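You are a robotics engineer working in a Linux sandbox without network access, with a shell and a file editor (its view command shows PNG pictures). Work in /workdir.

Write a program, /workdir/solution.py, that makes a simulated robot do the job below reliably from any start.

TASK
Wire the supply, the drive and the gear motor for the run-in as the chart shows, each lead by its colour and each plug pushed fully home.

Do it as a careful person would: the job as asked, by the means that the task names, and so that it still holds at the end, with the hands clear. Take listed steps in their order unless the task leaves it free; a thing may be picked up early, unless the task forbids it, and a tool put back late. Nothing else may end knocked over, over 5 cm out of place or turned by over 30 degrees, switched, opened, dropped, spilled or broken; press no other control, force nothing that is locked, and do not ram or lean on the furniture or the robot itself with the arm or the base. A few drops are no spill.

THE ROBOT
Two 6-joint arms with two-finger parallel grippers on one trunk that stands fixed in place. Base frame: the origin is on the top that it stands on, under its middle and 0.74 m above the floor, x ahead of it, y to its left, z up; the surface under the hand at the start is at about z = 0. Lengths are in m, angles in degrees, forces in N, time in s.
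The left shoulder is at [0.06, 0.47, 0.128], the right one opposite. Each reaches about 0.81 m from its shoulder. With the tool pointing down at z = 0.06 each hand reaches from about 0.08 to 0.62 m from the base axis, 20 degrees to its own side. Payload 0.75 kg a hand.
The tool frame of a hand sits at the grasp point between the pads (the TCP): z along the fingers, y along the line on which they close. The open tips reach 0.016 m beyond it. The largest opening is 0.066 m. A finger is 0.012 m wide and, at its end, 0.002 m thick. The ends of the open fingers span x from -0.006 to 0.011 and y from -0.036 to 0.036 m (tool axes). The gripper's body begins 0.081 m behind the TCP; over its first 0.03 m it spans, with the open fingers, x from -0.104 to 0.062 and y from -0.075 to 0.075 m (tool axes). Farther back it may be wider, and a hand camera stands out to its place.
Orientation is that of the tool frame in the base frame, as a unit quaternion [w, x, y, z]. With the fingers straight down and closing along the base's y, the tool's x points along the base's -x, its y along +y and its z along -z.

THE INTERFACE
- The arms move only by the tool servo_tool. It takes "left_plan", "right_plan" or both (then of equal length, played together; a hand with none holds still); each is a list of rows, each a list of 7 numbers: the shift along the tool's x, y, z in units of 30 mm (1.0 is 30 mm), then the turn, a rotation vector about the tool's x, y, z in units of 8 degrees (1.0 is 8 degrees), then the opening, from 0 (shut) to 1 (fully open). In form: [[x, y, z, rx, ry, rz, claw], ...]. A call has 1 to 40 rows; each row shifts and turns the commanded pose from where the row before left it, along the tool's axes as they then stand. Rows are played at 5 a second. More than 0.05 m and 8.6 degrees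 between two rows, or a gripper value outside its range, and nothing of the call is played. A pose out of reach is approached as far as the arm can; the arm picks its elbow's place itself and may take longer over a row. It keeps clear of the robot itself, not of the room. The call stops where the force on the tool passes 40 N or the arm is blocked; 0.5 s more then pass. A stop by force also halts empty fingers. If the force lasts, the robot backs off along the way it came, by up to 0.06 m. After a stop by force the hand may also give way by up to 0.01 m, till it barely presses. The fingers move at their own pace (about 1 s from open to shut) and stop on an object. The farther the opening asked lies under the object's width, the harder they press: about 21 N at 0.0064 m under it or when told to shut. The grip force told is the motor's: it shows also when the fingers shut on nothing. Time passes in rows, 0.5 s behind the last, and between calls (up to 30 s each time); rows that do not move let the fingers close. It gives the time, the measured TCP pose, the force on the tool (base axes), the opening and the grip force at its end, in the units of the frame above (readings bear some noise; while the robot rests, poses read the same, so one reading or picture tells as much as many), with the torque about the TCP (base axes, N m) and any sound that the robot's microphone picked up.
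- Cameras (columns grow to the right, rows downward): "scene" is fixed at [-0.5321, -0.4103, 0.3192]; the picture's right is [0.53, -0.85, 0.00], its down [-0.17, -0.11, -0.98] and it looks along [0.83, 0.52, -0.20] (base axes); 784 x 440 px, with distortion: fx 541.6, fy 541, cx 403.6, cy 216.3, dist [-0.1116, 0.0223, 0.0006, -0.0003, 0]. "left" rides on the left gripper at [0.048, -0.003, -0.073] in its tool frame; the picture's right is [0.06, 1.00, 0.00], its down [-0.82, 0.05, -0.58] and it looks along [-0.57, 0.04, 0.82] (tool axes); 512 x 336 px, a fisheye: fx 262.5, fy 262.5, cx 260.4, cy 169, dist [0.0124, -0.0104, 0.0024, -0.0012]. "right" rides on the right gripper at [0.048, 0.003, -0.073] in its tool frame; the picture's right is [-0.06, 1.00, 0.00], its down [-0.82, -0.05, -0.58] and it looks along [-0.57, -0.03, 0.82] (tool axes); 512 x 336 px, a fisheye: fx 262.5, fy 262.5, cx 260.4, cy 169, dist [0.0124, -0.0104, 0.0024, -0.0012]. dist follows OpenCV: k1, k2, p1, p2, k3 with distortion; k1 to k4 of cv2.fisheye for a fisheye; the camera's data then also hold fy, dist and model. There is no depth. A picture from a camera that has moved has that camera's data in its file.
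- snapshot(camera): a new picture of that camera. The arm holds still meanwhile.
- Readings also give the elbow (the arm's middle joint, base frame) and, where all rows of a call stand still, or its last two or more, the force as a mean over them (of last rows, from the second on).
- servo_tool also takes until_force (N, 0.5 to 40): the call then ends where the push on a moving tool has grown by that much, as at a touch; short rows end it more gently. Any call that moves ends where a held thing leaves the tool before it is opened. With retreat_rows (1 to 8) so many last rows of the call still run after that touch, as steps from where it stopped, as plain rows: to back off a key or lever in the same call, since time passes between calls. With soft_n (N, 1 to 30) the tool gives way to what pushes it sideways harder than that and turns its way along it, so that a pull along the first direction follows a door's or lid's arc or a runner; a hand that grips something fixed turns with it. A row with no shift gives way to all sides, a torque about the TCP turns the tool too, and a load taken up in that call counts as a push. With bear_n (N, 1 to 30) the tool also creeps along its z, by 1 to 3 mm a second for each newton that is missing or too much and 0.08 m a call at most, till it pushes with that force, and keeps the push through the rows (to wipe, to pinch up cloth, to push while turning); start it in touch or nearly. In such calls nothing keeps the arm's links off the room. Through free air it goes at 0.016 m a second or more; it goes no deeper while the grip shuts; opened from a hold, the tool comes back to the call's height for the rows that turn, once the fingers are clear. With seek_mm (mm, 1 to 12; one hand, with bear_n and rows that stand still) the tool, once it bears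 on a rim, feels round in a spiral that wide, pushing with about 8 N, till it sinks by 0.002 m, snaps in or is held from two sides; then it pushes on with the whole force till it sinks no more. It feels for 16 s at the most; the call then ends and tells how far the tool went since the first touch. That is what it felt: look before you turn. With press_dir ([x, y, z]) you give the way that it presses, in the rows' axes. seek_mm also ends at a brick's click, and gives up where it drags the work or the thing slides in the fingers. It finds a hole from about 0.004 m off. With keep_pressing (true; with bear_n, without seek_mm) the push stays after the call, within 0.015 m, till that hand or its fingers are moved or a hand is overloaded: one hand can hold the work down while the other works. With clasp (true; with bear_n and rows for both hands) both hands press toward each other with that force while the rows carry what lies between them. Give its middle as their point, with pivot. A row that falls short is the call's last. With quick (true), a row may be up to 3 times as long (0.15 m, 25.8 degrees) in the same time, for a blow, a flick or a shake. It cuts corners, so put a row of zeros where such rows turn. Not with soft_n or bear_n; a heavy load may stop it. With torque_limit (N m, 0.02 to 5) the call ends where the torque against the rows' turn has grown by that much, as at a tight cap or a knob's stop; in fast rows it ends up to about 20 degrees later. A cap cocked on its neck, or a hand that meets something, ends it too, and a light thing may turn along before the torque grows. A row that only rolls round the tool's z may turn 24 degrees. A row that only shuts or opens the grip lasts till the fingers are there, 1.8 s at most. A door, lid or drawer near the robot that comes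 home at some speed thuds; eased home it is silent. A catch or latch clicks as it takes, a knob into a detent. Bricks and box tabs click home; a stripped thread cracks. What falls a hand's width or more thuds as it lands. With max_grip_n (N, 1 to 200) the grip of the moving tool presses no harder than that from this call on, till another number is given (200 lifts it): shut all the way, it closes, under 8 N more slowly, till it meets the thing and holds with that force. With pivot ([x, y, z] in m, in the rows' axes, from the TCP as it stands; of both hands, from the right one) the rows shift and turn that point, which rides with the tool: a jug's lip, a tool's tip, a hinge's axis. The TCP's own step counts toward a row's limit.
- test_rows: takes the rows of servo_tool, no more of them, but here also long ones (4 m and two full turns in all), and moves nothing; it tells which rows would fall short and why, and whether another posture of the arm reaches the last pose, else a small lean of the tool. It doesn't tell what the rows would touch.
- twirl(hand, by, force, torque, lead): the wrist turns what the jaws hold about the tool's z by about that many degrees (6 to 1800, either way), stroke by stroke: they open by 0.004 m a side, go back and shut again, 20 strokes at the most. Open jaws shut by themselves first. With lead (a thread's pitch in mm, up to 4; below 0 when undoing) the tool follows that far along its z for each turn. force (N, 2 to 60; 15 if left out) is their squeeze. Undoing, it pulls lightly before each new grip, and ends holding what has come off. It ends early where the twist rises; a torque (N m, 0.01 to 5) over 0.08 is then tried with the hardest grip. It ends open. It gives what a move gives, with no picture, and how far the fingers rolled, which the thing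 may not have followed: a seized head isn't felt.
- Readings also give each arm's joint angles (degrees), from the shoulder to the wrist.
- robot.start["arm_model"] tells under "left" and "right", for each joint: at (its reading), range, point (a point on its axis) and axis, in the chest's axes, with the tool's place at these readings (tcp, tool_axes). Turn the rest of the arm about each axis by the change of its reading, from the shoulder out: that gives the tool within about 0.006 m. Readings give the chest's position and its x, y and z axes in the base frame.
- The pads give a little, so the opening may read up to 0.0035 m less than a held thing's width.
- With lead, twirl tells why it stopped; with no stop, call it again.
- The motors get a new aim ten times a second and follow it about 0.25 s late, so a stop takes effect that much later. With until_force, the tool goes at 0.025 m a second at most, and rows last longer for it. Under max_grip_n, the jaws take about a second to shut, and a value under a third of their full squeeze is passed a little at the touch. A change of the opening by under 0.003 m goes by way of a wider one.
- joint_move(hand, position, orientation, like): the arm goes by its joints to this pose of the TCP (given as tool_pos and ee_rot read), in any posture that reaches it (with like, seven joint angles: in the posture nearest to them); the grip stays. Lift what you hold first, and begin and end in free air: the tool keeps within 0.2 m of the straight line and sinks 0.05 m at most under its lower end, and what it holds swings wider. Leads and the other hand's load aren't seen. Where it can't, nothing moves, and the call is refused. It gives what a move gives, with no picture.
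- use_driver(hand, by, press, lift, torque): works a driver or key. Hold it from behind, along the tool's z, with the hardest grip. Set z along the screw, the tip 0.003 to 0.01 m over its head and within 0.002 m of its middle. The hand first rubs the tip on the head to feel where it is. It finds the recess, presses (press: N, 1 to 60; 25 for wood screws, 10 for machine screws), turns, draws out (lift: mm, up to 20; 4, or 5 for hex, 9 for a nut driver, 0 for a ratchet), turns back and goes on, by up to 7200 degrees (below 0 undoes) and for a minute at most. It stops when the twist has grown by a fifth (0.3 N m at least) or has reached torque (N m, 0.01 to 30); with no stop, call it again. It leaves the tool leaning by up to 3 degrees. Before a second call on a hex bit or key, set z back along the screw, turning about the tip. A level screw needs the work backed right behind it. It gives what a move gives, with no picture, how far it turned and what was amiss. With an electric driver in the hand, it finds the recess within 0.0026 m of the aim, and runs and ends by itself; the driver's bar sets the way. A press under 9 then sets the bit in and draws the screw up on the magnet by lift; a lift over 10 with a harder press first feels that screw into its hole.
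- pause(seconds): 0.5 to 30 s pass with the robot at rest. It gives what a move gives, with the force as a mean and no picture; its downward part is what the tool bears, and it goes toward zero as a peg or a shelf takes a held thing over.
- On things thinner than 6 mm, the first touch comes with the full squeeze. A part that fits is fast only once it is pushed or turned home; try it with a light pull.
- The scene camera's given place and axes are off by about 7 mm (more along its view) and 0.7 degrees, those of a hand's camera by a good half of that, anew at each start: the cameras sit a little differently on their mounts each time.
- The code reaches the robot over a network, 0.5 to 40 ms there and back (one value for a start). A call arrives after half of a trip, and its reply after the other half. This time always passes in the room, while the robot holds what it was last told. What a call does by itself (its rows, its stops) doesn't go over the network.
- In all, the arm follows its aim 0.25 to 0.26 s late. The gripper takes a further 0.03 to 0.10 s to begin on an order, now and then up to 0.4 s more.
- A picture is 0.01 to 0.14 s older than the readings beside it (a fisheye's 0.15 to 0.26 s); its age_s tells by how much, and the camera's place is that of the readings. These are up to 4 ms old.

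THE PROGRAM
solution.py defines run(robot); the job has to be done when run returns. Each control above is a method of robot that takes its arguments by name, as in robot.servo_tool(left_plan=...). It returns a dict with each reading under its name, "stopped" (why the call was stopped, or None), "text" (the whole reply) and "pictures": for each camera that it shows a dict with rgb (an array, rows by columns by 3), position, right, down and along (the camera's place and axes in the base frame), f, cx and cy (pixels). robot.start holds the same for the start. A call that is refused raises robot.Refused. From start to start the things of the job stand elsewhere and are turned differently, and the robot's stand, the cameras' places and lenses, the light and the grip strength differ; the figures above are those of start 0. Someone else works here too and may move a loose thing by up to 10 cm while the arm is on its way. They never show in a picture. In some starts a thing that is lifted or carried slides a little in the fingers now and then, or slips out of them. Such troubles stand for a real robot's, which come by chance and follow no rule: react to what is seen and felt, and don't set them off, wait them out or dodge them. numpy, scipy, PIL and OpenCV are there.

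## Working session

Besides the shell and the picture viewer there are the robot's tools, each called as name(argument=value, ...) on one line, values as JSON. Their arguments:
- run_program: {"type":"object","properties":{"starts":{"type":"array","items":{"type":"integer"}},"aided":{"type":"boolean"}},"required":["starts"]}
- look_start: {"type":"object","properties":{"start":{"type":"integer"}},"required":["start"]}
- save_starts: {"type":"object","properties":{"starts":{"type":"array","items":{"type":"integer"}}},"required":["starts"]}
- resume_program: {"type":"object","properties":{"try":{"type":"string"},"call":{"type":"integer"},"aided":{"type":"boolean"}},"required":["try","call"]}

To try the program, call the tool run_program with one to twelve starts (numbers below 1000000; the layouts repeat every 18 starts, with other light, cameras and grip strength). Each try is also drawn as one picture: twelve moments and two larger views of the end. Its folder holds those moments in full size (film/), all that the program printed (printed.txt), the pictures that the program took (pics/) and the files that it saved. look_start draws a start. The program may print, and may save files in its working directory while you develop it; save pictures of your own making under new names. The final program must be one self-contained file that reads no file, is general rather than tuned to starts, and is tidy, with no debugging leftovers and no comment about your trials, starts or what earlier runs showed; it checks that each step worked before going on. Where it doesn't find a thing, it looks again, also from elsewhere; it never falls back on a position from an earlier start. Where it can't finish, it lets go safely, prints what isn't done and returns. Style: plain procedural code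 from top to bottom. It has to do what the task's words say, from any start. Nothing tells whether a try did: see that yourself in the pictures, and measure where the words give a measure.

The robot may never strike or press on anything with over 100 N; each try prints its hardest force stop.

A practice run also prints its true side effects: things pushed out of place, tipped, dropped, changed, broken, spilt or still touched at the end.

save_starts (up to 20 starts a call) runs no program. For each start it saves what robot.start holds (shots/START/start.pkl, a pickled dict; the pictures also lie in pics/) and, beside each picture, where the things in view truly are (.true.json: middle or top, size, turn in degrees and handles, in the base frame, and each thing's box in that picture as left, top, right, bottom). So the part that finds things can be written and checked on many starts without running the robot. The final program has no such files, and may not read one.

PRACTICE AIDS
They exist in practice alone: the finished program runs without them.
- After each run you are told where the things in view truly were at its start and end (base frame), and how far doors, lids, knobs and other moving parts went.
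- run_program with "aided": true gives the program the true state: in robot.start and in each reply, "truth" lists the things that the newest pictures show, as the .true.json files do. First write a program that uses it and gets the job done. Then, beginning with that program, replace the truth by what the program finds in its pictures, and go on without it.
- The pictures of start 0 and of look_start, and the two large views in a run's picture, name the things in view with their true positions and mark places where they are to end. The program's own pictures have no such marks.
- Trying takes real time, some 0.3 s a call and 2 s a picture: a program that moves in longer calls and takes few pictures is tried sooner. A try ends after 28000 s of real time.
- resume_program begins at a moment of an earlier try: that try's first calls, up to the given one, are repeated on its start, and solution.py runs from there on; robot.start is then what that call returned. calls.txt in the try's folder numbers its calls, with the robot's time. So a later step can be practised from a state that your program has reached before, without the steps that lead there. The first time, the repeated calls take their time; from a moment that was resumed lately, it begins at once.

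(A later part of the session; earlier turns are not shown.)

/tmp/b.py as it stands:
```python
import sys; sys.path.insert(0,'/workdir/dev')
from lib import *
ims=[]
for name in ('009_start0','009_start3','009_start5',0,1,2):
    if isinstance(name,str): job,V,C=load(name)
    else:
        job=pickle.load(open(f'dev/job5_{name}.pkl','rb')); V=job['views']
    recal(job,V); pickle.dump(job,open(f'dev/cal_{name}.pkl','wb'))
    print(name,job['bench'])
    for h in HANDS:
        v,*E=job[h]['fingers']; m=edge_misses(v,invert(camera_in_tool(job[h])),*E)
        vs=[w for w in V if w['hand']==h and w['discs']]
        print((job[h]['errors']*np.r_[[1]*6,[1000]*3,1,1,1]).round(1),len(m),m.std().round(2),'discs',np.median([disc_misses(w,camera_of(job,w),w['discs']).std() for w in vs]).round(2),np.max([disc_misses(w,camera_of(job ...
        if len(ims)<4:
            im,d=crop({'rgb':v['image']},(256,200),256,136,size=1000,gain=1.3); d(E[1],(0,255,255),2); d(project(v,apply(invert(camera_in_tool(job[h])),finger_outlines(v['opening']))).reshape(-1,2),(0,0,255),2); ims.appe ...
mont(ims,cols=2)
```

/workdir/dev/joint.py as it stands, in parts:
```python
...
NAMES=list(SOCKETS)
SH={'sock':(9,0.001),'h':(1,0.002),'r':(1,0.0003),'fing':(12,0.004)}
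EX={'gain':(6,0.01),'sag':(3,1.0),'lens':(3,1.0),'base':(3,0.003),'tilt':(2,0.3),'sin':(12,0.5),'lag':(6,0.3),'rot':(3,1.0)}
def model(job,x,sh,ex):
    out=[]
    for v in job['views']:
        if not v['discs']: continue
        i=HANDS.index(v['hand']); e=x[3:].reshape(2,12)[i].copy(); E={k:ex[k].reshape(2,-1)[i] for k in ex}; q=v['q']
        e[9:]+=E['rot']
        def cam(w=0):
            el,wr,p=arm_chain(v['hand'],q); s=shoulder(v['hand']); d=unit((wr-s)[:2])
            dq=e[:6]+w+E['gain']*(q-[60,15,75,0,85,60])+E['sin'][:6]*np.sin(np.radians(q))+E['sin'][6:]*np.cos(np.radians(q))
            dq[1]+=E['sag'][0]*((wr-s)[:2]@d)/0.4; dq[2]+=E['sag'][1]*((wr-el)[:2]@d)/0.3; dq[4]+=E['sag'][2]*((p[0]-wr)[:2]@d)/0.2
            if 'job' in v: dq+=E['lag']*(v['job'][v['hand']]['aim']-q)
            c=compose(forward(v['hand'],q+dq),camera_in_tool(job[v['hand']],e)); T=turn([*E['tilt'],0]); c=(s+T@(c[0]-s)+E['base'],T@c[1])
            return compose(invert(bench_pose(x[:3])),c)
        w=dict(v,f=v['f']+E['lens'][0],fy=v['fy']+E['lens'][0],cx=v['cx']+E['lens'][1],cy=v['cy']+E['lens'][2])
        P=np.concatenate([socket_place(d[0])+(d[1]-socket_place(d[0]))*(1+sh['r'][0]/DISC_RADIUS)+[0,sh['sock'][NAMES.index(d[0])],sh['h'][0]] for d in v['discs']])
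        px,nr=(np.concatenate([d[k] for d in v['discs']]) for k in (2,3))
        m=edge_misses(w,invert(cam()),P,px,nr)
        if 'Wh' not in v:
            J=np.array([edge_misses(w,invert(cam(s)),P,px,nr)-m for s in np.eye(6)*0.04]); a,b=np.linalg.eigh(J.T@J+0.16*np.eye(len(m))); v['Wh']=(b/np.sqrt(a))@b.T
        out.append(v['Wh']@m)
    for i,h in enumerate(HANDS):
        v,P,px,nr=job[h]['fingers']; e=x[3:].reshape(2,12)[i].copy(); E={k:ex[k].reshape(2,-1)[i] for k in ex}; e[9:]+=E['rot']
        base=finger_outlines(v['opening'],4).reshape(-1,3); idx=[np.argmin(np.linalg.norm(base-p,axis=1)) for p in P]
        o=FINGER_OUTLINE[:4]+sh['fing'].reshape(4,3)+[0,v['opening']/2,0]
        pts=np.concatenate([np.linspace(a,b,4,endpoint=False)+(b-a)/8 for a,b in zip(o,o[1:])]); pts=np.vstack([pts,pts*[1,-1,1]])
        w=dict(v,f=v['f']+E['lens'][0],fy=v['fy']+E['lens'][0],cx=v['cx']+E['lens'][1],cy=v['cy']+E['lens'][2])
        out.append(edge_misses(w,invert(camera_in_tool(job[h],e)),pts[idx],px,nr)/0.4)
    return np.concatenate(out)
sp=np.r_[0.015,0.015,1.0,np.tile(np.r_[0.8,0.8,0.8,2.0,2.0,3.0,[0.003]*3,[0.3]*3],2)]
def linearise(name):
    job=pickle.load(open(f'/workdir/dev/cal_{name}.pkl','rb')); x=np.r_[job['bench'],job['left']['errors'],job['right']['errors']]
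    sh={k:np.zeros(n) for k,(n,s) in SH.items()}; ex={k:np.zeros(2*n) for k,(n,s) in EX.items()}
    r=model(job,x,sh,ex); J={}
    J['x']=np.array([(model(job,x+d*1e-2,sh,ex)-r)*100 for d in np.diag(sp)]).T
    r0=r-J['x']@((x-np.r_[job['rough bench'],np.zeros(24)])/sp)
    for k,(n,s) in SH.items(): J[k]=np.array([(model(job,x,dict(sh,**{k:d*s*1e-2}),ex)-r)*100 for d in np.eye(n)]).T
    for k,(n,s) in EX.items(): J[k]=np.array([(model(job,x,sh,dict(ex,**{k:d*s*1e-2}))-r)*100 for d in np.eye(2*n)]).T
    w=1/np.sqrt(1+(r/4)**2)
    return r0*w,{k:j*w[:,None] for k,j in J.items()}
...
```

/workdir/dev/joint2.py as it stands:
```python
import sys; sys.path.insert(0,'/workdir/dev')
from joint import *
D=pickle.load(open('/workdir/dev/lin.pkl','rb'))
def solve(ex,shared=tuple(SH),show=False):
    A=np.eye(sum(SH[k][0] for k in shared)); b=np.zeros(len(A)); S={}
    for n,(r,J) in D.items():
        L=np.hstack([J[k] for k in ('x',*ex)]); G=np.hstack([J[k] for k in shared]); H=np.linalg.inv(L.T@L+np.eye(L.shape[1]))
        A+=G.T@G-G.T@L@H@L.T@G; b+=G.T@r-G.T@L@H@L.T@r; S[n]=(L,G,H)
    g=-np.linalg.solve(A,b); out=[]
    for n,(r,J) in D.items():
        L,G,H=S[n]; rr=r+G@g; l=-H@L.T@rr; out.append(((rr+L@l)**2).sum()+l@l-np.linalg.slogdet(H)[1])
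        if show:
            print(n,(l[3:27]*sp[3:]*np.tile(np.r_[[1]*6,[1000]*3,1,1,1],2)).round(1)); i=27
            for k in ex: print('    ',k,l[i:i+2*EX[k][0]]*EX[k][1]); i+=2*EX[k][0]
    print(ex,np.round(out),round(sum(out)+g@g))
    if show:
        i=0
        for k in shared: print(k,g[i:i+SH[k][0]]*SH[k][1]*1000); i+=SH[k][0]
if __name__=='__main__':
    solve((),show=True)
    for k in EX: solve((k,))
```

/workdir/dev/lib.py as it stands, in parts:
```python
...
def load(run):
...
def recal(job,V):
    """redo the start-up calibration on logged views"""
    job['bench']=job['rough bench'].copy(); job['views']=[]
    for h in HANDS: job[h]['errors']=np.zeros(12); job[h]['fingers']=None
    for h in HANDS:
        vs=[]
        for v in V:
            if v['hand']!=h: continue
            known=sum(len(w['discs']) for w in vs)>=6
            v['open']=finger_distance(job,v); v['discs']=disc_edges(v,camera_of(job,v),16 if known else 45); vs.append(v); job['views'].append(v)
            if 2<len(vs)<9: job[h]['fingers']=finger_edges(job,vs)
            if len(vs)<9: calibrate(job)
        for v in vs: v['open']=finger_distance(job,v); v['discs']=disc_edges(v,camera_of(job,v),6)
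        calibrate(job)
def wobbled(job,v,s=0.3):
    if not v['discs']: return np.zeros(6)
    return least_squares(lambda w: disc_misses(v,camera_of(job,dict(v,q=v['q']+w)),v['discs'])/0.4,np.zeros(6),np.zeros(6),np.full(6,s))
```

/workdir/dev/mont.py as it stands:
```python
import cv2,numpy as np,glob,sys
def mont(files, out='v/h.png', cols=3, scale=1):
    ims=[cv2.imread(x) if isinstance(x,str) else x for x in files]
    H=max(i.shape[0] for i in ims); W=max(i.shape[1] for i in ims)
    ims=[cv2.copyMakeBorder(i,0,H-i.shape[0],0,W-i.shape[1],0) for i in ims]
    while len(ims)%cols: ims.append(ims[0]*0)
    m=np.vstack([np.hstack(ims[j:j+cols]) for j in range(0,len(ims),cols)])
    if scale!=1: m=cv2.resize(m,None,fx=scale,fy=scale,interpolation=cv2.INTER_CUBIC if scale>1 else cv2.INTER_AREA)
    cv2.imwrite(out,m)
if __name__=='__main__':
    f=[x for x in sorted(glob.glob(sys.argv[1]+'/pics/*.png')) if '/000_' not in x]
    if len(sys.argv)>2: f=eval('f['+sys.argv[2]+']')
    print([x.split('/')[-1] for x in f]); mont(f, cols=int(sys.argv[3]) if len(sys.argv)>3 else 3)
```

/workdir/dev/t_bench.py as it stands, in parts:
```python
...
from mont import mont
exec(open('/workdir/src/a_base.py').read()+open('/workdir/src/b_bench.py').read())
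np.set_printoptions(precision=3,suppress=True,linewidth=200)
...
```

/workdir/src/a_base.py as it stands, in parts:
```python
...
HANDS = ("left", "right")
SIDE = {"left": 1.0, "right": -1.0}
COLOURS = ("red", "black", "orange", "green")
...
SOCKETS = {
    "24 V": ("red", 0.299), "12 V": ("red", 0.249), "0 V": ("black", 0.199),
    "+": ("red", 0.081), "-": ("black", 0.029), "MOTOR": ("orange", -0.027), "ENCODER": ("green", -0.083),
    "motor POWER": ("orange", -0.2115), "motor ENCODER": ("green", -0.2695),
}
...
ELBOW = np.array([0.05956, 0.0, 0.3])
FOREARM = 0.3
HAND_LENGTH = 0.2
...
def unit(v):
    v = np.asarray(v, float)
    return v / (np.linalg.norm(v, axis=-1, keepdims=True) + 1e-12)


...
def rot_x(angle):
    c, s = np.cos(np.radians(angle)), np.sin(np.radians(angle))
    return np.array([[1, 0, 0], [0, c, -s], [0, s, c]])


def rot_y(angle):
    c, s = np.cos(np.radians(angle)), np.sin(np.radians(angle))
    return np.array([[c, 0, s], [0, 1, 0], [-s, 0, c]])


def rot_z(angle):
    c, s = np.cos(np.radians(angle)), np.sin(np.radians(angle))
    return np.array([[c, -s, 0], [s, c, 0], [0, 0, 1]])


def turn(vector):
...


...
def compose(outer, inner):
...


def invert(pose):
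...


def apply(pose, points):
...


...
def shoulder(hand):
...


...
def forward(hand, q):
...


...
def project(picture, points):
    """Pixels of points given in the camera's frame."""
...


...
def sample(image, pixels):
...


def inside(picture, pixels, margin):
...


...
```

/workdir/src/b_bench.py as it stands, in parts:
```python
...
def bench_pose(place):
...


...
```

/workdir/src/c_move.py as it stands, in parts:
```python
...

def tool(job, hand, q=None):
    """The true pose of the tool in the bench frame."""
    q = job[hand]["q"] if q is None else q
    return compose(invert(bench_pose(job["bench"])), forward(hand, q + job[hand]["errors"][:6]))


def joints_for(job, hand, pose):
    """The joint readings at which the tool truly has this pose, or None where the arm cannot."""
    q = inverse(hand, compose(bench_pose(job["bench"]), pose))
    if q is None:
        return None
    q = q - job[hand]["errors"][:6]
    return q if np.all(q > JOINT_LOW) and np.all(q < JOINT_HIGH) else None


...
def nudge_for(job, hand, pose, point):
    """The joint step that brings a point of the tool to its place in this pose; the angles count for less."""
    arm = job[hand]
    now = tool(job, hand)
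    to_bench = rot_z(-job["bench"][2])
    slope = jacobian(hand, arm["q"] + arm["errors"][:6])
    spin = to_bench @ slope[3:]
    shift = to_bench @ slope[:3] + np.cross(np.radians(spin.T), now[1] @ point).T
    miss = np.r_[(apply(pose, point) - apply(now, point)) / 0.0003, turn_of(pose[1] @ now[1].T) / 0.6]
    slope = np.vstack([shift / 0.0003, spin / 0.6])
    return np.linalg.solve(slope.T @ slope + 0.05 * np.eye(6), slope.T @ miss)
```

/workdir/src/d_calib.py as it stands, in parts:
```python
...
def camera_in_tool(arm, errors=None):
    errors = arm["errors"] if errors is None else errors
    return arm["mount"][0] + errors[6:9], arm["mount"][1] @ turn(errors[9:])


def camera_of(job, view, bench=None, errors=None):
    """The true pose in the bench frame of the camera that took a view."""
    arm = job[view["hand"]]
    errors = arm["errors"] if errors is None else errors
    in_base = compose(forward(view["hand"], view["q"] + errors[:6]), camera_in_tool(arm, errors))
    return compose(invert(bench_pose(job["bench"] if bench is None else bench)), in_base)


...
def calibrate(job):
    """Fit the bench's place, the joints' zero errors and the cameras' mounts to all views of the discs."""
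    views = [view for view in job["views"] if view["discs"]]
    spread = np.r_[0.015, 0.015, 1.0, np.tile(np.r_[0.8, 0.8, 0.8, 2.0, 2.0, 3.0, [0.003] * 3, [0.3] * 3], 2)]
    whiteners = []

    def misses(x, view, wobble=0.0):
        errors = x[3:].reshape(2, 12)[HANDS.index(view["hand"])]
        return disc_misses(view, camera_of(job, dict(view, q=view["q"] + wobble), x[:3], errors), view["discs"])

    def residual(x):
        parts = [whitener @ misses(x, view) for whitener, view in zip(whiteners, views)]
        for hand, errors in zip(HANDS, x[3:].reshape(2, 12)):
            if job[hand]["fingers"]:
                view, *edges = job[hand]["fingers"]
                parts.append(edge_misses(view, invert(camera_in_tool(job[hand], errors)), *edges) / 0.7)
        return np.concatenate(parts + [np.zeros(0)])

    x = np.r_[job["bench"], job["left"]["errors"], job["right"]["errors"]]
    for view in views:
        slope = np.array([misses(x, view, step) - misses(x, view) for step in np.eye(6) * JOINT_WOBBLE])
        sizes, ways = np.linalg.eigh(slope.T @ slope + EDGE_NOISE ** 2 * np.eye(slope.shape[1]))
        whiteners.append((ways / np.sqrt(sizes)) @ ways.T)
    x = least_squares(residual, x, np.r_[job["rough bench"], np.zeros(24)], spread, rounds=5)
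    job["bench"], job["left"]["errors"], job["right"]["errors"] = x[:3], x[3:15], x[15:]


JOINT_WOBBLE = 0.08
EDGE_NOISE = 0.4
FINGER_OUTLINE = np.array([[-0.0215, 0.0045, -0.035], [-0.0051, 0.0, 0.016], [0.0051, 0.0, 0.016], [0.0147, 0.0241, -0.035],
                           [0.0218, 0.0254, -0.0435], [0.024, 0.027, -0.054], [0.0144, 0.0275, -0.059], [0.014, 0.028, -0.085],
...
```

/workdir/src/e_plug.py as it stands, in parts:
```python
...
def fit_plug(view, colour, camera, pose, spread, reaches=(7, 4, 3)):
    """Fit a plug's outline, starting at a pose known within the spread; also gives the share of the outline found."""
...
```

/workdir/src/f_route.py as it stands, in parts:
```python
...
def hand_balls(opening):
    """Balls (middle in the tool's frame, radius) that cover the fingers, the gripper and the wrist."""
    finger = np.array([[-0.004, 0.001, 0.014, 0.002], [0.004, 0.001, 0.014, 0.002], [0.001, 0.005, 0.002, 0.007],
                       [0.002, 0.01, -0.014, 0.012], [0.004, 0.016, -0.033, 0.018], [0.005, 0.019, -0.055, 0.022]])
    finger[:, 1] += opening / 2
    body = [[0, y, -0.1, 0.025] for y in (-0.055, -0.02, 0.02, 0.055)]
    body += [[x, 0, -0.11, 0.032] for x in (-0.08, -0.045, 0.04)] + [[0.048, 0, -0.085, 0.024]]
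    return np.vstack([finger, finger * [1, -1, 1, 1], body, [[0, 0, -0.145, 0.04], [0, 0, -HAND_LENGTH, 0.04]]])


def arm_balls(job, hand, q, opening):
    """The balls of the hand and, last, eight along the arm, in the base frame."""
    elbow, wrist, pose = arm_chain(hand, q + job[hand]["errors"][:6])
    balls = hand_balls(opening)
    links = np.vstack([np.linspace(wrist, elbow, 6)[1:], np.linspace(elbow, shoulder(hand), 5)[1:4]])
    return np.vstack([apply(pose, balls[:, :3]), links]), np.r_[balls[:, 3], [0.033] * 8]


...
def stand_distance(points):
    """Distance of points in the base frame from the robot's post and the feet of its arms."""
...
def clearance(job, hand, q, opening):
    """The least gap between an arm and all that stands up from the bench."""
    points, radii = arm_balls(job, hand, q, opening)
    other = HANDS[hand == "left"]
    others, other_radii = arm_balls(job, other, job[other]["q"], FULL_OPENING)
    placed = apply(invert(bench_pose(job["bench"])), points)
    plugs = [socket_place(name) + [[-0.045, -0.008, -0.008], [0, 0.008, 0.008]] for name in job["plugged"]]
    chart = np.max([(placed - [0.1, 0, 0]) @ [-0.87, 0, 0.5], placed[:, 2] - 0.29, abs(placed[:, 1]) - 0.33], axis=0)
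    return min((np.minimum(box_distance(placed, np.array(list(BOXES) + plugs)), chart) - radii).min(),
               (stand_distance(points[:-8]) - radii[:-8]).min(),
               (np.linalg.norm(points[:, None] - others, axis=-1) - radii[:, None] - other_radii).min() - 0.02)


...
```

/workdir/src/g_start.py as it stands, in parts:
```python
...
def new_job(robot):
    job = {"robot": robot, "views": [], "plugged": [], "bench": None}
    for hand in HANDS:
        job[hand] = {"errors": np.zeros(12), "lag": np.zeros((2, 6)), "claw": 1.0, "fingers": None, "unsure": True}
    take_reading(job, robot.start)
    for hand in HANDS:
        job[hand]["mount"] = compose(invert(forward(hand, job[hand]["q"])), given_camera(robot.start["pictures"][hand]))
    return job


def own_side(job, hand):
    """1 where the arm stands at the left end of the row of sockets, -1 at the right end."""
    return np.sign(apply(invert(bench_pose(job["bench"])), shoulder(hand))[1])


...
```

```bash
cd /workdir; python3 - <<'E'
s=open('dev/joint.py').read()
s=s.replace("EX={'gain':(6,0.01),'sag':(3,1.0),'lens':(3,1.0),'base':(3,0.003),'tilt':(2,0.3),'sin':(12,0.5),'lag':(6,0.3),'rot':(3,1.0)}",
"EX={'gain':(6,0.01),'sag':(3,1.0),'lens':(3,1.0),'base':(3,0.002),'tilt':(2,0.3),'sin':(12,0.5),'lag':(6,0.3),'rot':(3,1.0),'tw':(6,0.3),'len':(3,0.002),'side':(3,0.002)}")
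s=s.replace("c=compose(forward(v['hand'],q+dq),","c=compose(fk2(v['hand'],q+dq,E),")
s=s.replace("def model(",'''def fk2(hand,q,E):
    t=E['tw']; S=SIDE[hand]
    upper=rot_z(-S*q[0])@rot_x(t[0])@rot_y(q[1]); fore=upper@rot_x(t[1])@rot_z(t[2])@rot_y(q[2]-90)
    r=fore@rot_z(t[3])@rot_x(-S*q[3])@rot_z(t[4])@rot_y(q[4]); axes=r@rot_z(t[5])@rot_x(-S*q[5])@rot_y(90)
    el=shoulder(hand)+upper@(ELBOW+[0,E['side'][0],E['len'][0]]); wr=el+fore@[FOREARM+E['len'][1],0,E['len'][2]]+r@[0,E['side'][1],E['side'][2]]
    return wr+HAND_LENGTH*axes[:,2],axes
def model(''')
open('dev/joint.py','w').write(s)
E
python3 dev/joint.py 009_start0 009_start3 009_start5 0 1 2; python3 - <<'E'
import sys; sys.path.insert(0,'/workdir/dev')
from joint2 import *
for k in ('tw','len','side'): solve((k,))
for k in EX:
    if k!='tilt': solve(('tilt',k))
for k in EX:
    if k not in ('tilt','base'): solve(('tilt','base',k))
solve(('tilt','base'),show=True)
E
```

```text
('tw',) [ 637.  460.  425. 1189.  964.  987.] 4666
('len',) [ 706.  495.  429. 1402. 1011.  911.] 4964
('side',) [ 717.  478.  424. 1394. 1011.  913.] 4940
('tilt', 'gain') [ 628.  478.  443. 1161.  963.  957.] 4646
('tilt', 'sag') [ 623.  456.  424. 1160.  956. 1003.] 4627
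('tilt', 'lens') [ 622.  456.  425. 1158.  950. 1031.] 4647
('tilt', 'base') [ 590.  447.  414. 1112.  918.  844.] 4329
('tilt', 'sin') [ 633.  481.  448. 1168.  968.  962.] 4673
('tilt', 'lag') [ 640.  480.  449. 1157.  944. 1039.] 4713
('tilt', 'rot') [ 631.  461.  423. 1168.  956. 1039.] 4683
('tilt', 'tw') [ 604.  456.  424. 1153.  954.  981.] 4577
('tilt', 'len') [ 595.  468.  421. 1141.  934.  870.] 4438
('tilt', 'side') [ 607.  458.  419. 1147.  942.  876.] 4453
('tilt', 'base', 'gain') [ 620.  476.  447. 1143.  954.  883.] 4530
('tilt', 'base', 'sag') [ 603.  459.  427. 1128.  933.  865.] 4420
('tilt', 'base', 'lens') [ 595.  455.  424. 1119.  925.  850.] 4374
('tilt', 'base', 'sin') [ 626.  479.  452. 1148.  960.  890.] 4560
('tilt', 'base', 'lag') [ 618.  479.  448. 1112.  918.  844.] 4423
('tilt', 'base', 'rot') [ 602.  460.  423. 1125.  930.  851.] 4394
('tilt', 'base', 'tw') [ 594.  457.  428. 1119.  936.  849.] 4388
('tilt', 'base', 'len') [ 596.  459.  424. 1123.  934.  854.] 4396
('tilt', 'base', 'side') [ 596.  455.  423. 1120.  926.  848.] 4372
009_start0 [-0.2  0.2 -0.9 -0.1  1.2 -1.8  3.1  2.8 -4.  -0.   0.3 -0.1 -0.8 -0.4 -0.5  3.1 -0.1  1.4  2.8  6.   3.9  0.2  0.   0.2]
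     tilt [-0.17   1.567  0.1    1.09 ]
     base [-0.     0.001  0.002 -0.    -0.002  0.001]
009_start3 [-0.1 -0.1  0.1  2.   0.  -0.5 -5.6 -0.1  2.3  0.2 -0.  -0.   0.1  0.1  0.  -2.4  2.9  5.1  2.8  1.3 -0.6 -0.1 -0.1  0.3]
     tilt [-0.126 -0.163  0.135  0.55 ]
     base [-0.    -0.    -0.001 -0.     0.     0.001]
009_start5 [ 0.5  0.3 -0.4 -1.9  0.4 -0.   1.   3.3  4.7 -0.6 -0.2 -0.1 -0.9 -0.2 -0.   3.6 -0.3 -1.8  0.5 -0.2 -1.4 -0.1  0.3  0.2]
     tilt [-0.001  0.173  0.215  0.202]
     base [-0.001  0.001 -0.001  0.001 -0.001 -0.   ]
0 [-0.2  0.1 -0.7  0.   1.1 -1.9  3.3  2.8 -4.2 -0.1  0.4 -0.1 -0.8 -0.3 -0.4  3.  -0.2  1.4  2.9  5.9  3.6  0.2  0.   0.2]
     tilt [-0.085  1.246  0.256  1.257]
     base [-0.     0.001  0.002 -0.    -0.001  0.002]
1 [ 0.  -0.3 -0.1 -0.2 -0.  -3.8 -1.2 -0.2 -1.  -0.1 -0.2  0.4 -0.6  0.2 -0.5  1.5  0.8  2.4 -3.2  2.8  6.5 -0.1  0.2 -0. ]
     tilt [-0.026 -0.072 -0.187 -0.004]
     base [-0.     0.001 -0.002  0.001 -0.001 -0.001]
2 [ 0.3  0.3 -0.6  2.1 -1.  -3.4  3.6  4.2  3.8 -0.2 -0.5  0.4 -1.6 -0.1  0.   2.8  3.3  5.5 -2.7  0.6 -5.   0.1  0.2 -0.5]
     tilt [-0.073  0.155  0.282 -0.109]
     base [-0.001  0.003 -0.     0.001 -0.003 -0.001]
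('tilt', 'base') [ 590.  447.  414. 1112.  918.  844.] 4329
sock [-0.199 -0.195 -0.184 -0.172 -0.121 -0.092 -0.047  0.494  0.51 ]
h [-1.776]
r [-0.051]
fing [ 0.419  1.316  1.283  1.749  1.015  2.162  1.716  1.432  4.091  3.788 -0.006 -0.519]
```

```bash
cd /workdir; python3 - <<'E'
s=open('src/a_base.py').read()
s=s.replace('-0.2115','-0.211').replace('-0.2695','-0.269'); open('src/a_base.py','w').write(s)
s=open('src/c_move.py').read()
s=s.replace('''def tool(job, hand, q=None):
    """The true pose of the tool in the bench frame."""
    q = job[hand]["q"] if q is None else q
    return compose(invert(bench_pose(job["bench"])), forward(hand, q + job[hand]["errors"][:6]))
''','''def footing(hand, bench, errors):
    """The pose that takes places worked out from an arm's joints into the bench frame."""
    tilt = turn([errors[15], errors[16], 0.0])
    return compose(invert(bench_pose(bench)), (shoulder(hand) - tilt @ shoulder(hand) + errors[12:15], tilt))


def tool(job, hand, q=None):
    """The true pose of the tool in the bench frame."""
    arm = job[hand]
    return compose(arm["footing"], forward(hand, (arm["q"] if q is None else q) + arm["errors"][:6]))
''')
s=s.replace('compose(bench_pose(job["bench"]), pose))','compose(invert(job[hand]["footing"]), pose))')
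s=s.replace('''    to_bench = rot_z(-job["bench"][2])
''','''    to_bench = arm["footing"][1]
''')
open('src/c_move.py','w').write(s)
s=open('src/d_calib.py').read()
s=s.replace("turn(errors[9:])","turn(errors[9:12])")
s=s.replace('''    in_base = compose(forward(view["hand"], view["q"] + errors[:6]), camera_in_tool(arm, errors))
    return compose(invert(bench_pose(job["bench"] if bench is None else bench)), in_base)
''','''    foot = arm["footing"] if bench is None else footing(view["hand"], bench, errors)
    return compose(foot, compose(forward(view["hand"], view["q"] + errors[:6]), camera_in_tool(arm, errors)))
''')
s=s.replace("[0.003] * 3, [0.3] * 3], 2)]","[0.004] * 3, [0.3] * 3, [0.002] * 3, 0.5, 0.5], 2)]").replace("reshape(2, 12)","reshape(2, -1)").replace("np.zeros(24)","np.zeros(34)")
s=s.replace('''    job["bench"], job["left"]["errors"], job["right"]["errors"] = x[:3], x[3:15], x[15:]
''','''    job["bench"] = x[:3]
    for hand, errors in zip(HANDS, x[3:].reshape(2, -1)):
        job[hand].update(errors=errors, footing=footing(hand, x[:3], errors))
''').replace("JOINT_WOBBLE = 0.08","JOINT_WOBBLE = 0.05")
open('src/d_calib.py','w').write(s)
s=open('src/f_route.py').read()
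s=s.replace('''    return np.vstack([apply(pose, balls[:, :3]), links]), np.r_[balls[:, 3], [0.033] * 8]''','''    return apply(job[hand]["footing"], np.vstack([apply(pose, balls[:, :3]), links])), np.r_[balls[:, 3], [0.033] * 8]''').replace("eight along the arm, in the base frame","eight along the arm, in the bench frame")
s=s.replace('''    placed = apply(invert(bench_pose(job["bench"])), points)
''','').replace("placed","points").replace("stand_distance(points[:-8])",'stand_distance(apply(bench_pose(job["bench"]), points[:-8]))')
s=s.replace("[0.002, 0.01, -0.014, 0.012], [0.004, 0.016, -0.033, 0.018], [0.005, 0.019, -0.055, 0.022]","[0.0, 0.008, -0.013, 0.011], [-0.001, 0.012, -0.032, 0.016], [0.0, 0.011, -0.055, 0.02]")
open('src/f_route.py','w').write(s)
s=open('src/g_start.py').read()
s=s.replace("np.zeros(12)","np.zeros(17)")
s=s.replace('''def own_side''','''def assume_bench(job, place):
    job["bench"] = job["rough bench"] = place
    for hand in HANDS:
        job[hand]["footing"] = footing(hand, place, job[hand]["errors"])


def own_side''')
open('src/g_start.py','w').write(s)
s=open('dev/lib.py').read()
s=s.replace("np.zeros(12); job[h]['fingers']=None\n","np.zeros(17); job[h]['fingers']=None\n    assume_bench(job,job['rough bench'])\n"); open('dev/lib.py','w').write(s)
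s=open('dev/joint.py').read()
s=s.replace("reshape(2,12)","reshape(2,17)").replace("e[9:]+=","e[9:12]+=").replace("compose(invert(bench_pose(x[:3])),c)","compose(footing(v['hand'],x[:3],e),c)").replace("[0.003]*3,[0.3]*3],2)]","[0.004]*3,[0.3]*3,[0.002]*3,.5,.5],2)]").replace("np.zeros(24)","np.zeros(34)").replace("'h':(1,0.002)","'h':(1,0.0003)")
open('dev/joint.py','w').write(s)
s=open('dev/joint2.py').read()
s=s.replace("l[3:27]","l[3:37]").replace("i=27","i=37").replace("[1000]*3,1,1,1]","[1000]*3,1,1,1,[1000]*3,1,1]"); open('dev/joint2.py','w').write(s)
E
sed -i 's/1,1,1\]).round/1,1,1,[1000]*3,1,1]).round/' /tmp/b.py; python3 /tmp/b.py >/dev/null; python3 dev/joint.py 009_start0 009_start3 009_start5 0 1 2; python3 dev/joint2.py
```

```text
009_start0 [-0.2  0.2 -0.9 -0.2  1.3 -1.9  3.2  2.8 -4.3 -0.   0.3 -0.1 -0.2  1.4  3.7 -0.2  1.9 -0.8 -0.4 -0.5  3.1 -0.1  1.4  2.8  6.   3.7  0.2  0.   0.2 -0.  -1.5  3.1  0.1  1.3]
009_start3 [-0.1  0.1  0.1  2.   0.1 -0.4 -5.6 -0.1  2.1  0.2 -0.   0.  -0.2 -0.3  0.2 -0.3 -0.2  0.1  0.1 -0.  -2.4  3.   5.1  2.8  1.2 -0.7 -0.  -0.1  0.3 -0.   0.4  1.6  0.1  0.6]
009_start5 [ 0.5  0.2 -0.4 -1.9  0.4 -0.   1.   3.4  4.5 -0.6 -0.2 -0.1 -0.6  0.8  0.6  0.   0.2 -0.9 -0.  -0.1  3.6 -0.3 -1.7  0.5 -0.2 -1.8 -0.2  0.3  0.1  0.5 -0.9  0.9  0.4  0.2]
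0 [-0.2 -0.1 -0.7 -0.   1.1 -1.9  3.4  2.7 -4.5 -0.1  0.4 -0.1 -0.2  0.9  2.8  0.   1.4 -0.8 -0.4 -0.4  3.  -0.1  1.8  3.   5.4  3.8  0.2  0.3 -0.1 -0.  -1.1  3.6  0.1  1.5]
1 [ 0.  -0.2 -0.1 -0.2 -0.  -3.8 -1.2 -0.1 -1.1 -0.1 -0.3  0.4 -0.2  0.8 -0.5 -0.1 -0.  -0.6  0.1 -0.5  1.5  0.8  2.3 -3.2  2.9  6.2 -0.1  0.2 -0.   0.5 -0.6  0.3 -0.3  0. ]
2 [ 0.3  0.2 -0.6  2.1 -1.  -3.4  3.5  4.2  3.8 -0.2 -0.4  0.4 -0.9  3.   0.9 -0.   0.2 -1.6  0.2 -0.   2.8  3.2  5.4 -2.6  0.7 -4.7  0.1  0.2 -0.4  1.1 -2.9  0.4  0.5 -0.2]
() [ 588.  457.  390. 1100.  866.  813.] 4219
sock [-0.098 -0.085 -0.073 -0.057 -0.008  0.022  0.066  0.123  0.103]
h [-0.396]
r [-0.045]
fing [-0.171  1.629  1.253  1.6    1.106  2.329  1.191  1.848  5.031  3.116  1.071  0.218]
('gain',) [ 618.  487.  422. 1130.  903.  855.] 4420
('sag',) [ 601.  470.  403. 1115.  882.  834.] 4310
('lens',) [ 594.  466.  400. 1109.  875.  820.] 4269
('base',) [ 587.  459.  391. 1101.  867.  811.] 4221
('tilt',) [ 584.  458.  390. 1098.  866.  813.] 4213
('sin',) [ 623.  490.  426. 1136.  908.  861.] 4449
('lag',) [ 616.  489.  423. 1100.  866.  814.] 4313
('rot',) [ 600.  470.  399. 1111.  877.  821.] 4284
('tw',) [ 598.  468.  404. 1111.  887.  819.] 4292
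('len',) [ 593.  469.  401. 1112.  882.  825.] 4288
('side',) [ 595.  466.  398. 1108.  874.  818.] 4263
```

```bash
cd /workdir; python3 - <<'E'
import sys; sys.path.insert(0,'/workdir/dev')
from joint2 import *
for n,(r,J) in D.items(): J['fing'][:,[4,7]]*=0.02; J['fing'][:,[2,11]]*=0.02
solve((),shared=('fing',),show=True)
E
```

```text
009_start0 [-0.2  0.2 -0.9 -0.2  1.2 -1.9  3.1  2.8 -4.2 -0.1  0.3 -0.1 -0.2  1.3  4.9 -0.2  2.1 -0.8 -0.4 -0.4  3.1 -0.1  1.4  2.8  5.8  3.5  0.2  0.   0.2  0.  -1.5  3.9  0.2  1.4]
009_start3 [-0.1  0.1  0.1  2.   0.  -0.4 -5.4  0.   2.   0.2 -0.   0.  -0.2 -0.4  1.3 -0.3  0.   0.1  0.1 -0.  -2.4  2.9  5.1  2.8  1.1 -0.8 -0.  -0.1  0.3 -0.1  0.4  2.5  0.2  0.8]
009_start5 [ 0.5  0.2 -0.4 -1.9  0.4  0.   1.   3.4  4.3 -0.6 -0.2 -0.1 -0.6  0.8  1.4 -0.   0.4 -0.9  0.  -0.   3.6 -0.3 -1.7  0.6 -0.3 -1.8 -0.2  0.3  0.1  0.5 -0.9  2.   0.4  0.4]
0 [-0.2 -0.1 -0.7 -0.1  1.1 -1.9  3.3  2.8 -4.5 -0.1  0.4 -0.1 -0.2  0.8  3.9  0.1  1.6 -0.8 -0.5 -0.3  3.  -0.1  1.8  2.9  5.3  3.6  0.2  0.3 -0.1 -0.  -1.   4.5  0.1  1.6]
1 [ 0.  -0.2 -0.  -0.2 -0.1 -3.8 -1.2 -0.  -1.1 -0.1 -0.3  0.4 -0.2  0.7  0.7 -0.1  0.2 -0.6  0.  -0.5  1.5  0.8  2.3 -3.1  2.8  6.1 -0.1  0.1 -0.   0.6 -0.5  1.2 -0.3  0.2]
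2 [ 0.3  0.2 -0.6  2.1 -1.  -3.5  3.5  4.2  3.5 -0.2 -0.4  0.4 -0.9  3.   1.7 -0.   0.4 -1.6  0.1  0.   2.8  3.2  5.4 -2.5  0.6 -4.5  0.1  0.2 -0.4  1.1 -2.9  1.6  0.5 -0. ]
() [ 658.  462.  398. 1253.  793.  788.] 4355
fing [ 1.775  0.57   0.014  3.277  1.739 -0.771  3.398  2.892  0.233  3.872 -1.066 -0.038]
```

```bash
cd /workdir; python3 - <<'E'
s=open('src/d_calib.py').read()
s=s[:s.index('FINGER_OUTLINE = ')]+'''FINGER_OUTLINE = np.array([[-0.0197, 0.0051, -0.035], [-0.0018, 0.0, 0.0152], [0.0085, 0.0, 0.0162], [0.0186, 0.023, -0.035],
                           [0.0252, 0.0254, -0.0435], [0.0274, 0.027, -0.054], [0.0178, 0.0275, -0.059], [0.0174, 0.028, -0.085],
                           [-0.037, 0.01, -0.085], [-0.0197, 0.0051, -0.035]])
'''
open('src/d_calib.py','w').write(s)
E
python3 /tmp/b.py; cat > dev/t_z.py <<'E'
import sys; sys.path.insert(0,'/workdir/dev')
from lib import *
TOT={'red':0.054,'black':0.054,'orange':0.050,'green':0.053}
for name in ('009_start0','009_start3','009_start5',0,1,2):
    job=pickle.load(open(f'dev/cal_{name}.pkl','rb')); tb=invert(bench_pose(job['bench'])); obs={}
    for v in job['views']:
        cam=camera_of(job,dict(v,q=v['q']+wobbled(job,v,0.05)))
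        for t in v['truth'] or []:
            if 'plug' in t['name'] and 'green' not in t['name'] and t['tilt']==90:
                col=t['name'].split()[0]; c=apply(tb,t['centre']); c[2]=0.0075; px=project(v,apply(invert(cam),c))
                if inside(v,px,15) and sample(v['open'],px[None])[0]>25:
                    R=[fit_plug(v,col,cam,(c+rot_z(t['yaw']+f)[:,0]*(0.04-TOT[col]/2),rot_z(t['yaw']+f)),[.004,.004,.0005,1,1,5]) for f in (90,-90)]
                    pose,sh=max(R,key=lambda r:r[1])
                    if sh>0.75: obs.setdefault((col,*t['centre']),[]).append((cam[0],unit(apply(pose,[-0.014,0,0])-cam[0]),apply(pose,[TOT[col]/2-0.04,0,0])))
    out=[]
    for k,L in obs.items():
        A=sum(np.eye(3)-np.outer(d,d) for o,d,_ in L); b=sum((np.eye(3)-np.outer(d,d))@o for o,d,_ in L)
        if np.linalg.eigvalsh(A)[0]>0.4:
            p=np.linalg.solve(A,b); out.append(f"{k[0][0]}({p[0]:.2f},{p[1]:.2f}) z{p[2]*1000:.1f} {((np.mean([l[2] for l in L],0)-apply(tb,k[1:]))[:2]*1000).round(1)}")
    print(name,'; '.join(out))
E
python3 dev/t_z.py
```

```text
009_start0 [ 0.234 -0.008  0.181]
[-0.2  0.2 -1.  -0.2  1.3 -1.8  3.2  2.9 -4.3 -0.   0.3 -0.  -0.2  1.3  4.5 -0.2  2. ] 24 0.28 discs 0.22 0.19
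[-0.9 -0.3 -0.5  3.1 -0.1  1.4  2.9  5.7  3.4  0.2  0.1  0.2  0.  -1.4  3.7  0.2  1.5] 24 0.26 discs 0.22 0.17
009_start3 [ 0.229 -0.063 -0.639]
[-0.1  0.   0.1  2.   0.1 -0.5 -5.4  0.   2.2  0.2 -0.1 -0.  -0.2 -0.3  1.  -0.2  0. ] 24 0.32 discs 0.26 0.18
[ 0.1  0.2  0.  -2.4  2.9  5.1  2.8  1.  -0.7 -0.  -0.   0.3 -0.1  0.4  2.8  0.2  0.8] 24 0.25 discs 0.19 0.17
009_start5 [ 0.235 -0.056  0.138]
[ 0.5  0.2 -0.4 -1.9  0.4  0.1  1.1  3.5  4.3 -0.6 -0.2 -0.1 -0.6  0.8  1.4  0.   0.4] 24 0.17 discs 0.21 0.14
[-0.9 -0.  -0.   3.6 -0.3 -1.8  0.6 -0.2 -1.7 -0.1  0.2  0.1  0.5 -0.9  2.1  0.4  0.4] 24 0.32 discs 0.2 0.16
0 [ 0.234 -0.008  0.223]
[-0.2  0.  -0.7 -0.1  1.1 -1.8  3.3  2.9 -4.3 -0.1  0.3  0.  -0.2  0.9  4.2 -0.   1.6] 24 0.32 discs 0.26 0.19
[-0.8 -0.4 -0.4  3.  -0.1  1.5  2.8  5.6  3.4  0.2  0.1  0.2 -0.  -1.   4.3  0.2  1.6] 24 0.27 discs 0.27 0.19
1 [ 0.235 -0.058 -0.015]
[ 0.  -0.2 -0.  -0.2 -0.1 -3.9 -1.3 -0.2 -1.2 -0.1 -0.2  0.3 -0.2  0.7  0.3 -0.1  0.1] 24 0.74 discs 0.3 0.21
[-0.6  0.  -0.5  1.5  0.8  2.3 -3.1  2.7  6.3 -0.1  0.1 -0.   0.5 -0.6  1.3 -0.3  0.2] 24 0.33 discs 0.33 0.23
2 [ 0.232 -0.061 -0.904]
[ 0.3  0.4 -0.6  2.1 -1.1 -3.4  3.5  4.3  3.4 -0.2 -0.5  0.4 -0.9  3.   1.7 -0.2  0.3] 24 0.35 discs 0.26 0.23
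[-1.6  0.   0.   2.8  3.2  5.3 -2.7  0.8 -4.8  0.1  0.1 -0.3  1.1 -2.9  1.2  0.4 -0. ] 24 0.66 discs 0.23 0.25
009_start0 r(-0.12,-0.03) z13.2 [-0.9  0.5]; b(-0.05,0.22) z11.0 [-2.5  3. ]; b(-0.05,-0.14) z10.6 [-0.6  0.5]; o(-0.15,0.15) z16.3 [-3.3  1.6]; o(-0.21,-0.19) z15.0 [-3.  -2.6]
009_start3 r(-0.12,-0.01) z11.5 [-6.1 -0.1]; b(-0.06,0.26) z10.2 [-3.4 -1.9]; b(-0.06,-0.10) z10.0 [-8.1 -2.5]
009_start5 o(-0.10,-0.14) z10.9 [0.6 1.4]; b(-0.04,-0.19) z9.7 [-0.5  1.9]; b(-0.05,0.17) z9.3 [-1.2  2.8]
0 r(-0.06,0.33) z11.1 [-1.9  4. ]; b(-0.05,0.22) z10.8 [-2.5  2.7]; b(-0.05,-0.14) z11.1 [-0.6  0.3]; r(-0.12,-0.03) z11.3 [-1.1  1.2]
1 b(-0.05,0.18) z10.0 [-0.7 -0.1]; b(-0.04,-0.17) z8.9 [-0.2  0.2]; o(-0.09,0.13) z9.7 [-0.   0.5]; r(-0.12,-0.13) z9.9 [-0.3  0.2]; r(-0.17,0.23) z10.1 [-1.3  0.6]
2 r(-0.12,-0.02) z10.2 [-4.1  0.1]; b(-0.07,0.27) z10.3 [ 0.2 -0.5]; b(-0.02,-0.08) z9.6 [-5.  -1.1]; o(-0.09,0.14) z11.0 [-1.7 -1.3]; r(-0.12,0.33) z11.2 [1.9 1.8]; o(-0.04,-0.21) z9.9 [-6.8 -2.2]
```

```bash
cd /workdir; python3 - <<'E'
s=open('dev/joint.py').read()
s=s.replace("'side':(3,0.002)}","'side':(3,0.002),'bias':(1,0.3),'bc':(4,0.15),'bv':(1,0.2),'bs':(8,0.2)}").replace("'h':(1,0.0003)","'h':(1,0.004)")
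s=s.replace("        out.append(v['Wh']@m)","""        ci=np.concatenate([[COLOURS.index(SOCKETS[d[0]][0])]*len(d[1]) for d in v['discs']])
        m=m+E['bias']+E['bc'][ci]+E['bv']*nr[:,1]**2+(E['bs'].reshape(4,2)[ci]*nr).sum(1)
        out.append(v['Wh']@m)""")
open('dev/joint.py','w').write(s)
E
python3 dev/joint.py 009_start0 009_start3 009_start5 0 1 2; python3 - <<'E'
import sys; sys.path.insert(0,'/workdir/dev')
from joint2 import *
for n,(r,J) in D.items(): J['fing'][:,[4,7]]*=0.02; J['fing'][:,[2,11]]*=0.02
for k in ((),('bias',),('bias','bc'),('bias','bv'),('bias','bs'),('bias','lens')): solve(k)
solve(('bias','bc'),show=True)
E
```

```text
() [ 573.  463.  403. 1067.  897.  821.] 4226
('bias',) [404. 425. 399. 787. 783. 768.] 3568
('bias', 'bc') [415. 443. 415. 807. 803. 791.] 3676
('bias', 'bv') [407. 427. 404. 784. 781. 773.] 3577
('bias', 'bs') [432. 453. 426. 821. 811. 800.] 3745
('bias', 'lens') [415. 433. 407. 801. 792. 780.] 3629
009_start0 [-0.1 -0.  -0.8 -0.3  1.1 -1.8  3.1  2.9 -3.8 -0.   0.3 -0.  -0.3  1.  -0.4  0.   0.6 -0.8 -0.5 -0.3  3.1 -0.2  1.4  2.8  5.8  3.8  0.2 -0.   0.2  0.1 -1.1 -0.   0.1  0.5]
     bias [-0.272 -0.248]
     bc [-0.037 -0.043  0.026 -0.014 -0.057 -0.037  0.032 -0.   ]
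009_start3 [-0.2  0.1  0.1  1.9  0.1 -0.5 -5.3 -0.   2.5  0.2 -0.  -0.  -0.2 -0.5  0.9 -0.2  0.3  0.2  0.1  0.1 -2.4  2.8  5.1  2.8  1.  -0.4 -0.  -0.1  0.3 -0.1  0.6  0.1  0.1  0.2]
     bias [-0.008 -0.167]
     bc [ 0.002  0.004 -0.023  0.014 -0.009 -0.024 -0.007 -0.002]
009_start5 [ 0.5  0.1 -0.4 -2.   0.4  0.1  1.1  3.5  4.6 -0.6 -0.2 -0.1 -0.6  0.7 -0.3  0.1  0.2 -0.9 -0.1  0.1  3.6 -0.4 -1.7  0.6 -0.3 -1.4 -0.1  0.3  0.1  0.5 -0.7  0.1  0.3  0.1]
     bias [-0.088 -0.122]
     bc [-0.015 -0.     0.023 -0.03  -0.034 -0.001 -0.012  0.016]
0 [-0.2 -0.2 -0.7 -0.1  1.1 -1.9  3.2  2.8 -3.9 -0.1  0.4 -0.  -0.2  1.  -0.3  0.1  0.6 -0.8 -0.4 -0.4  3.  -0.2  1.4  2.8  5.8  3.8  0.2  0.   0.2 -0.  -1.1  0.2  0.1  0.7]
     bias [-0.247 -0.236]
     bc [-0.026 -0.044  0.01  -0.003 -0.013 -0.017 -0.024 -0.005]
1 [ 0.  -0.2 -0.  -0.2 -0.1 -3.9 -1.2 -0.2 -0.9 -0.1 -0.2  0.3 -0.2  0.7  0.4 -0.1  0.5 -0.6 -0.  -0.4  1.5  0.8  2.3 -3.1  2.7  6.7 -0.1  0.1 -0.   0.5 -0.6  0.  -0.4  0.2]
     bias [ 0.005 -0.075]
     bc [ 0.013  0.013 -0.016 -0.009 -0.001 -0.027  0.007  0.003]
2 [ 0.3  0.4 -0.6  2.1 -1.1 -3.4  3.5  4.3  3.6 -0.2 -0.5  0.5 -0.9  3.   0.1 -0.2  0.2 -1.6  0.1  0.1  2.8  3.2  5.4 -2.6  0.7 -4.5  0.1  0.1 -0.4  1.2 -2.9 -0.4  0.4 -0.1]
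     bias [-0.091 -0.078]
     bc [-0.001  0.004 -0.014 -0.012  0.006 -0.003 -0.008 -0.015]
('bias', 'bc') [415. 443. 415. 807. 803. 791.] 3676
sock [-0.015 -0.055 -0.055 -0.051 -0.034 -0.008  0.008  0.087  0.122]
h [-1.582]
r [0.059]
fing [ 0.286 -0.216 -0.149  0.151  1.902  1.018  0.282  2.753 -0.315  0.564 -1.346 -0.174]
```

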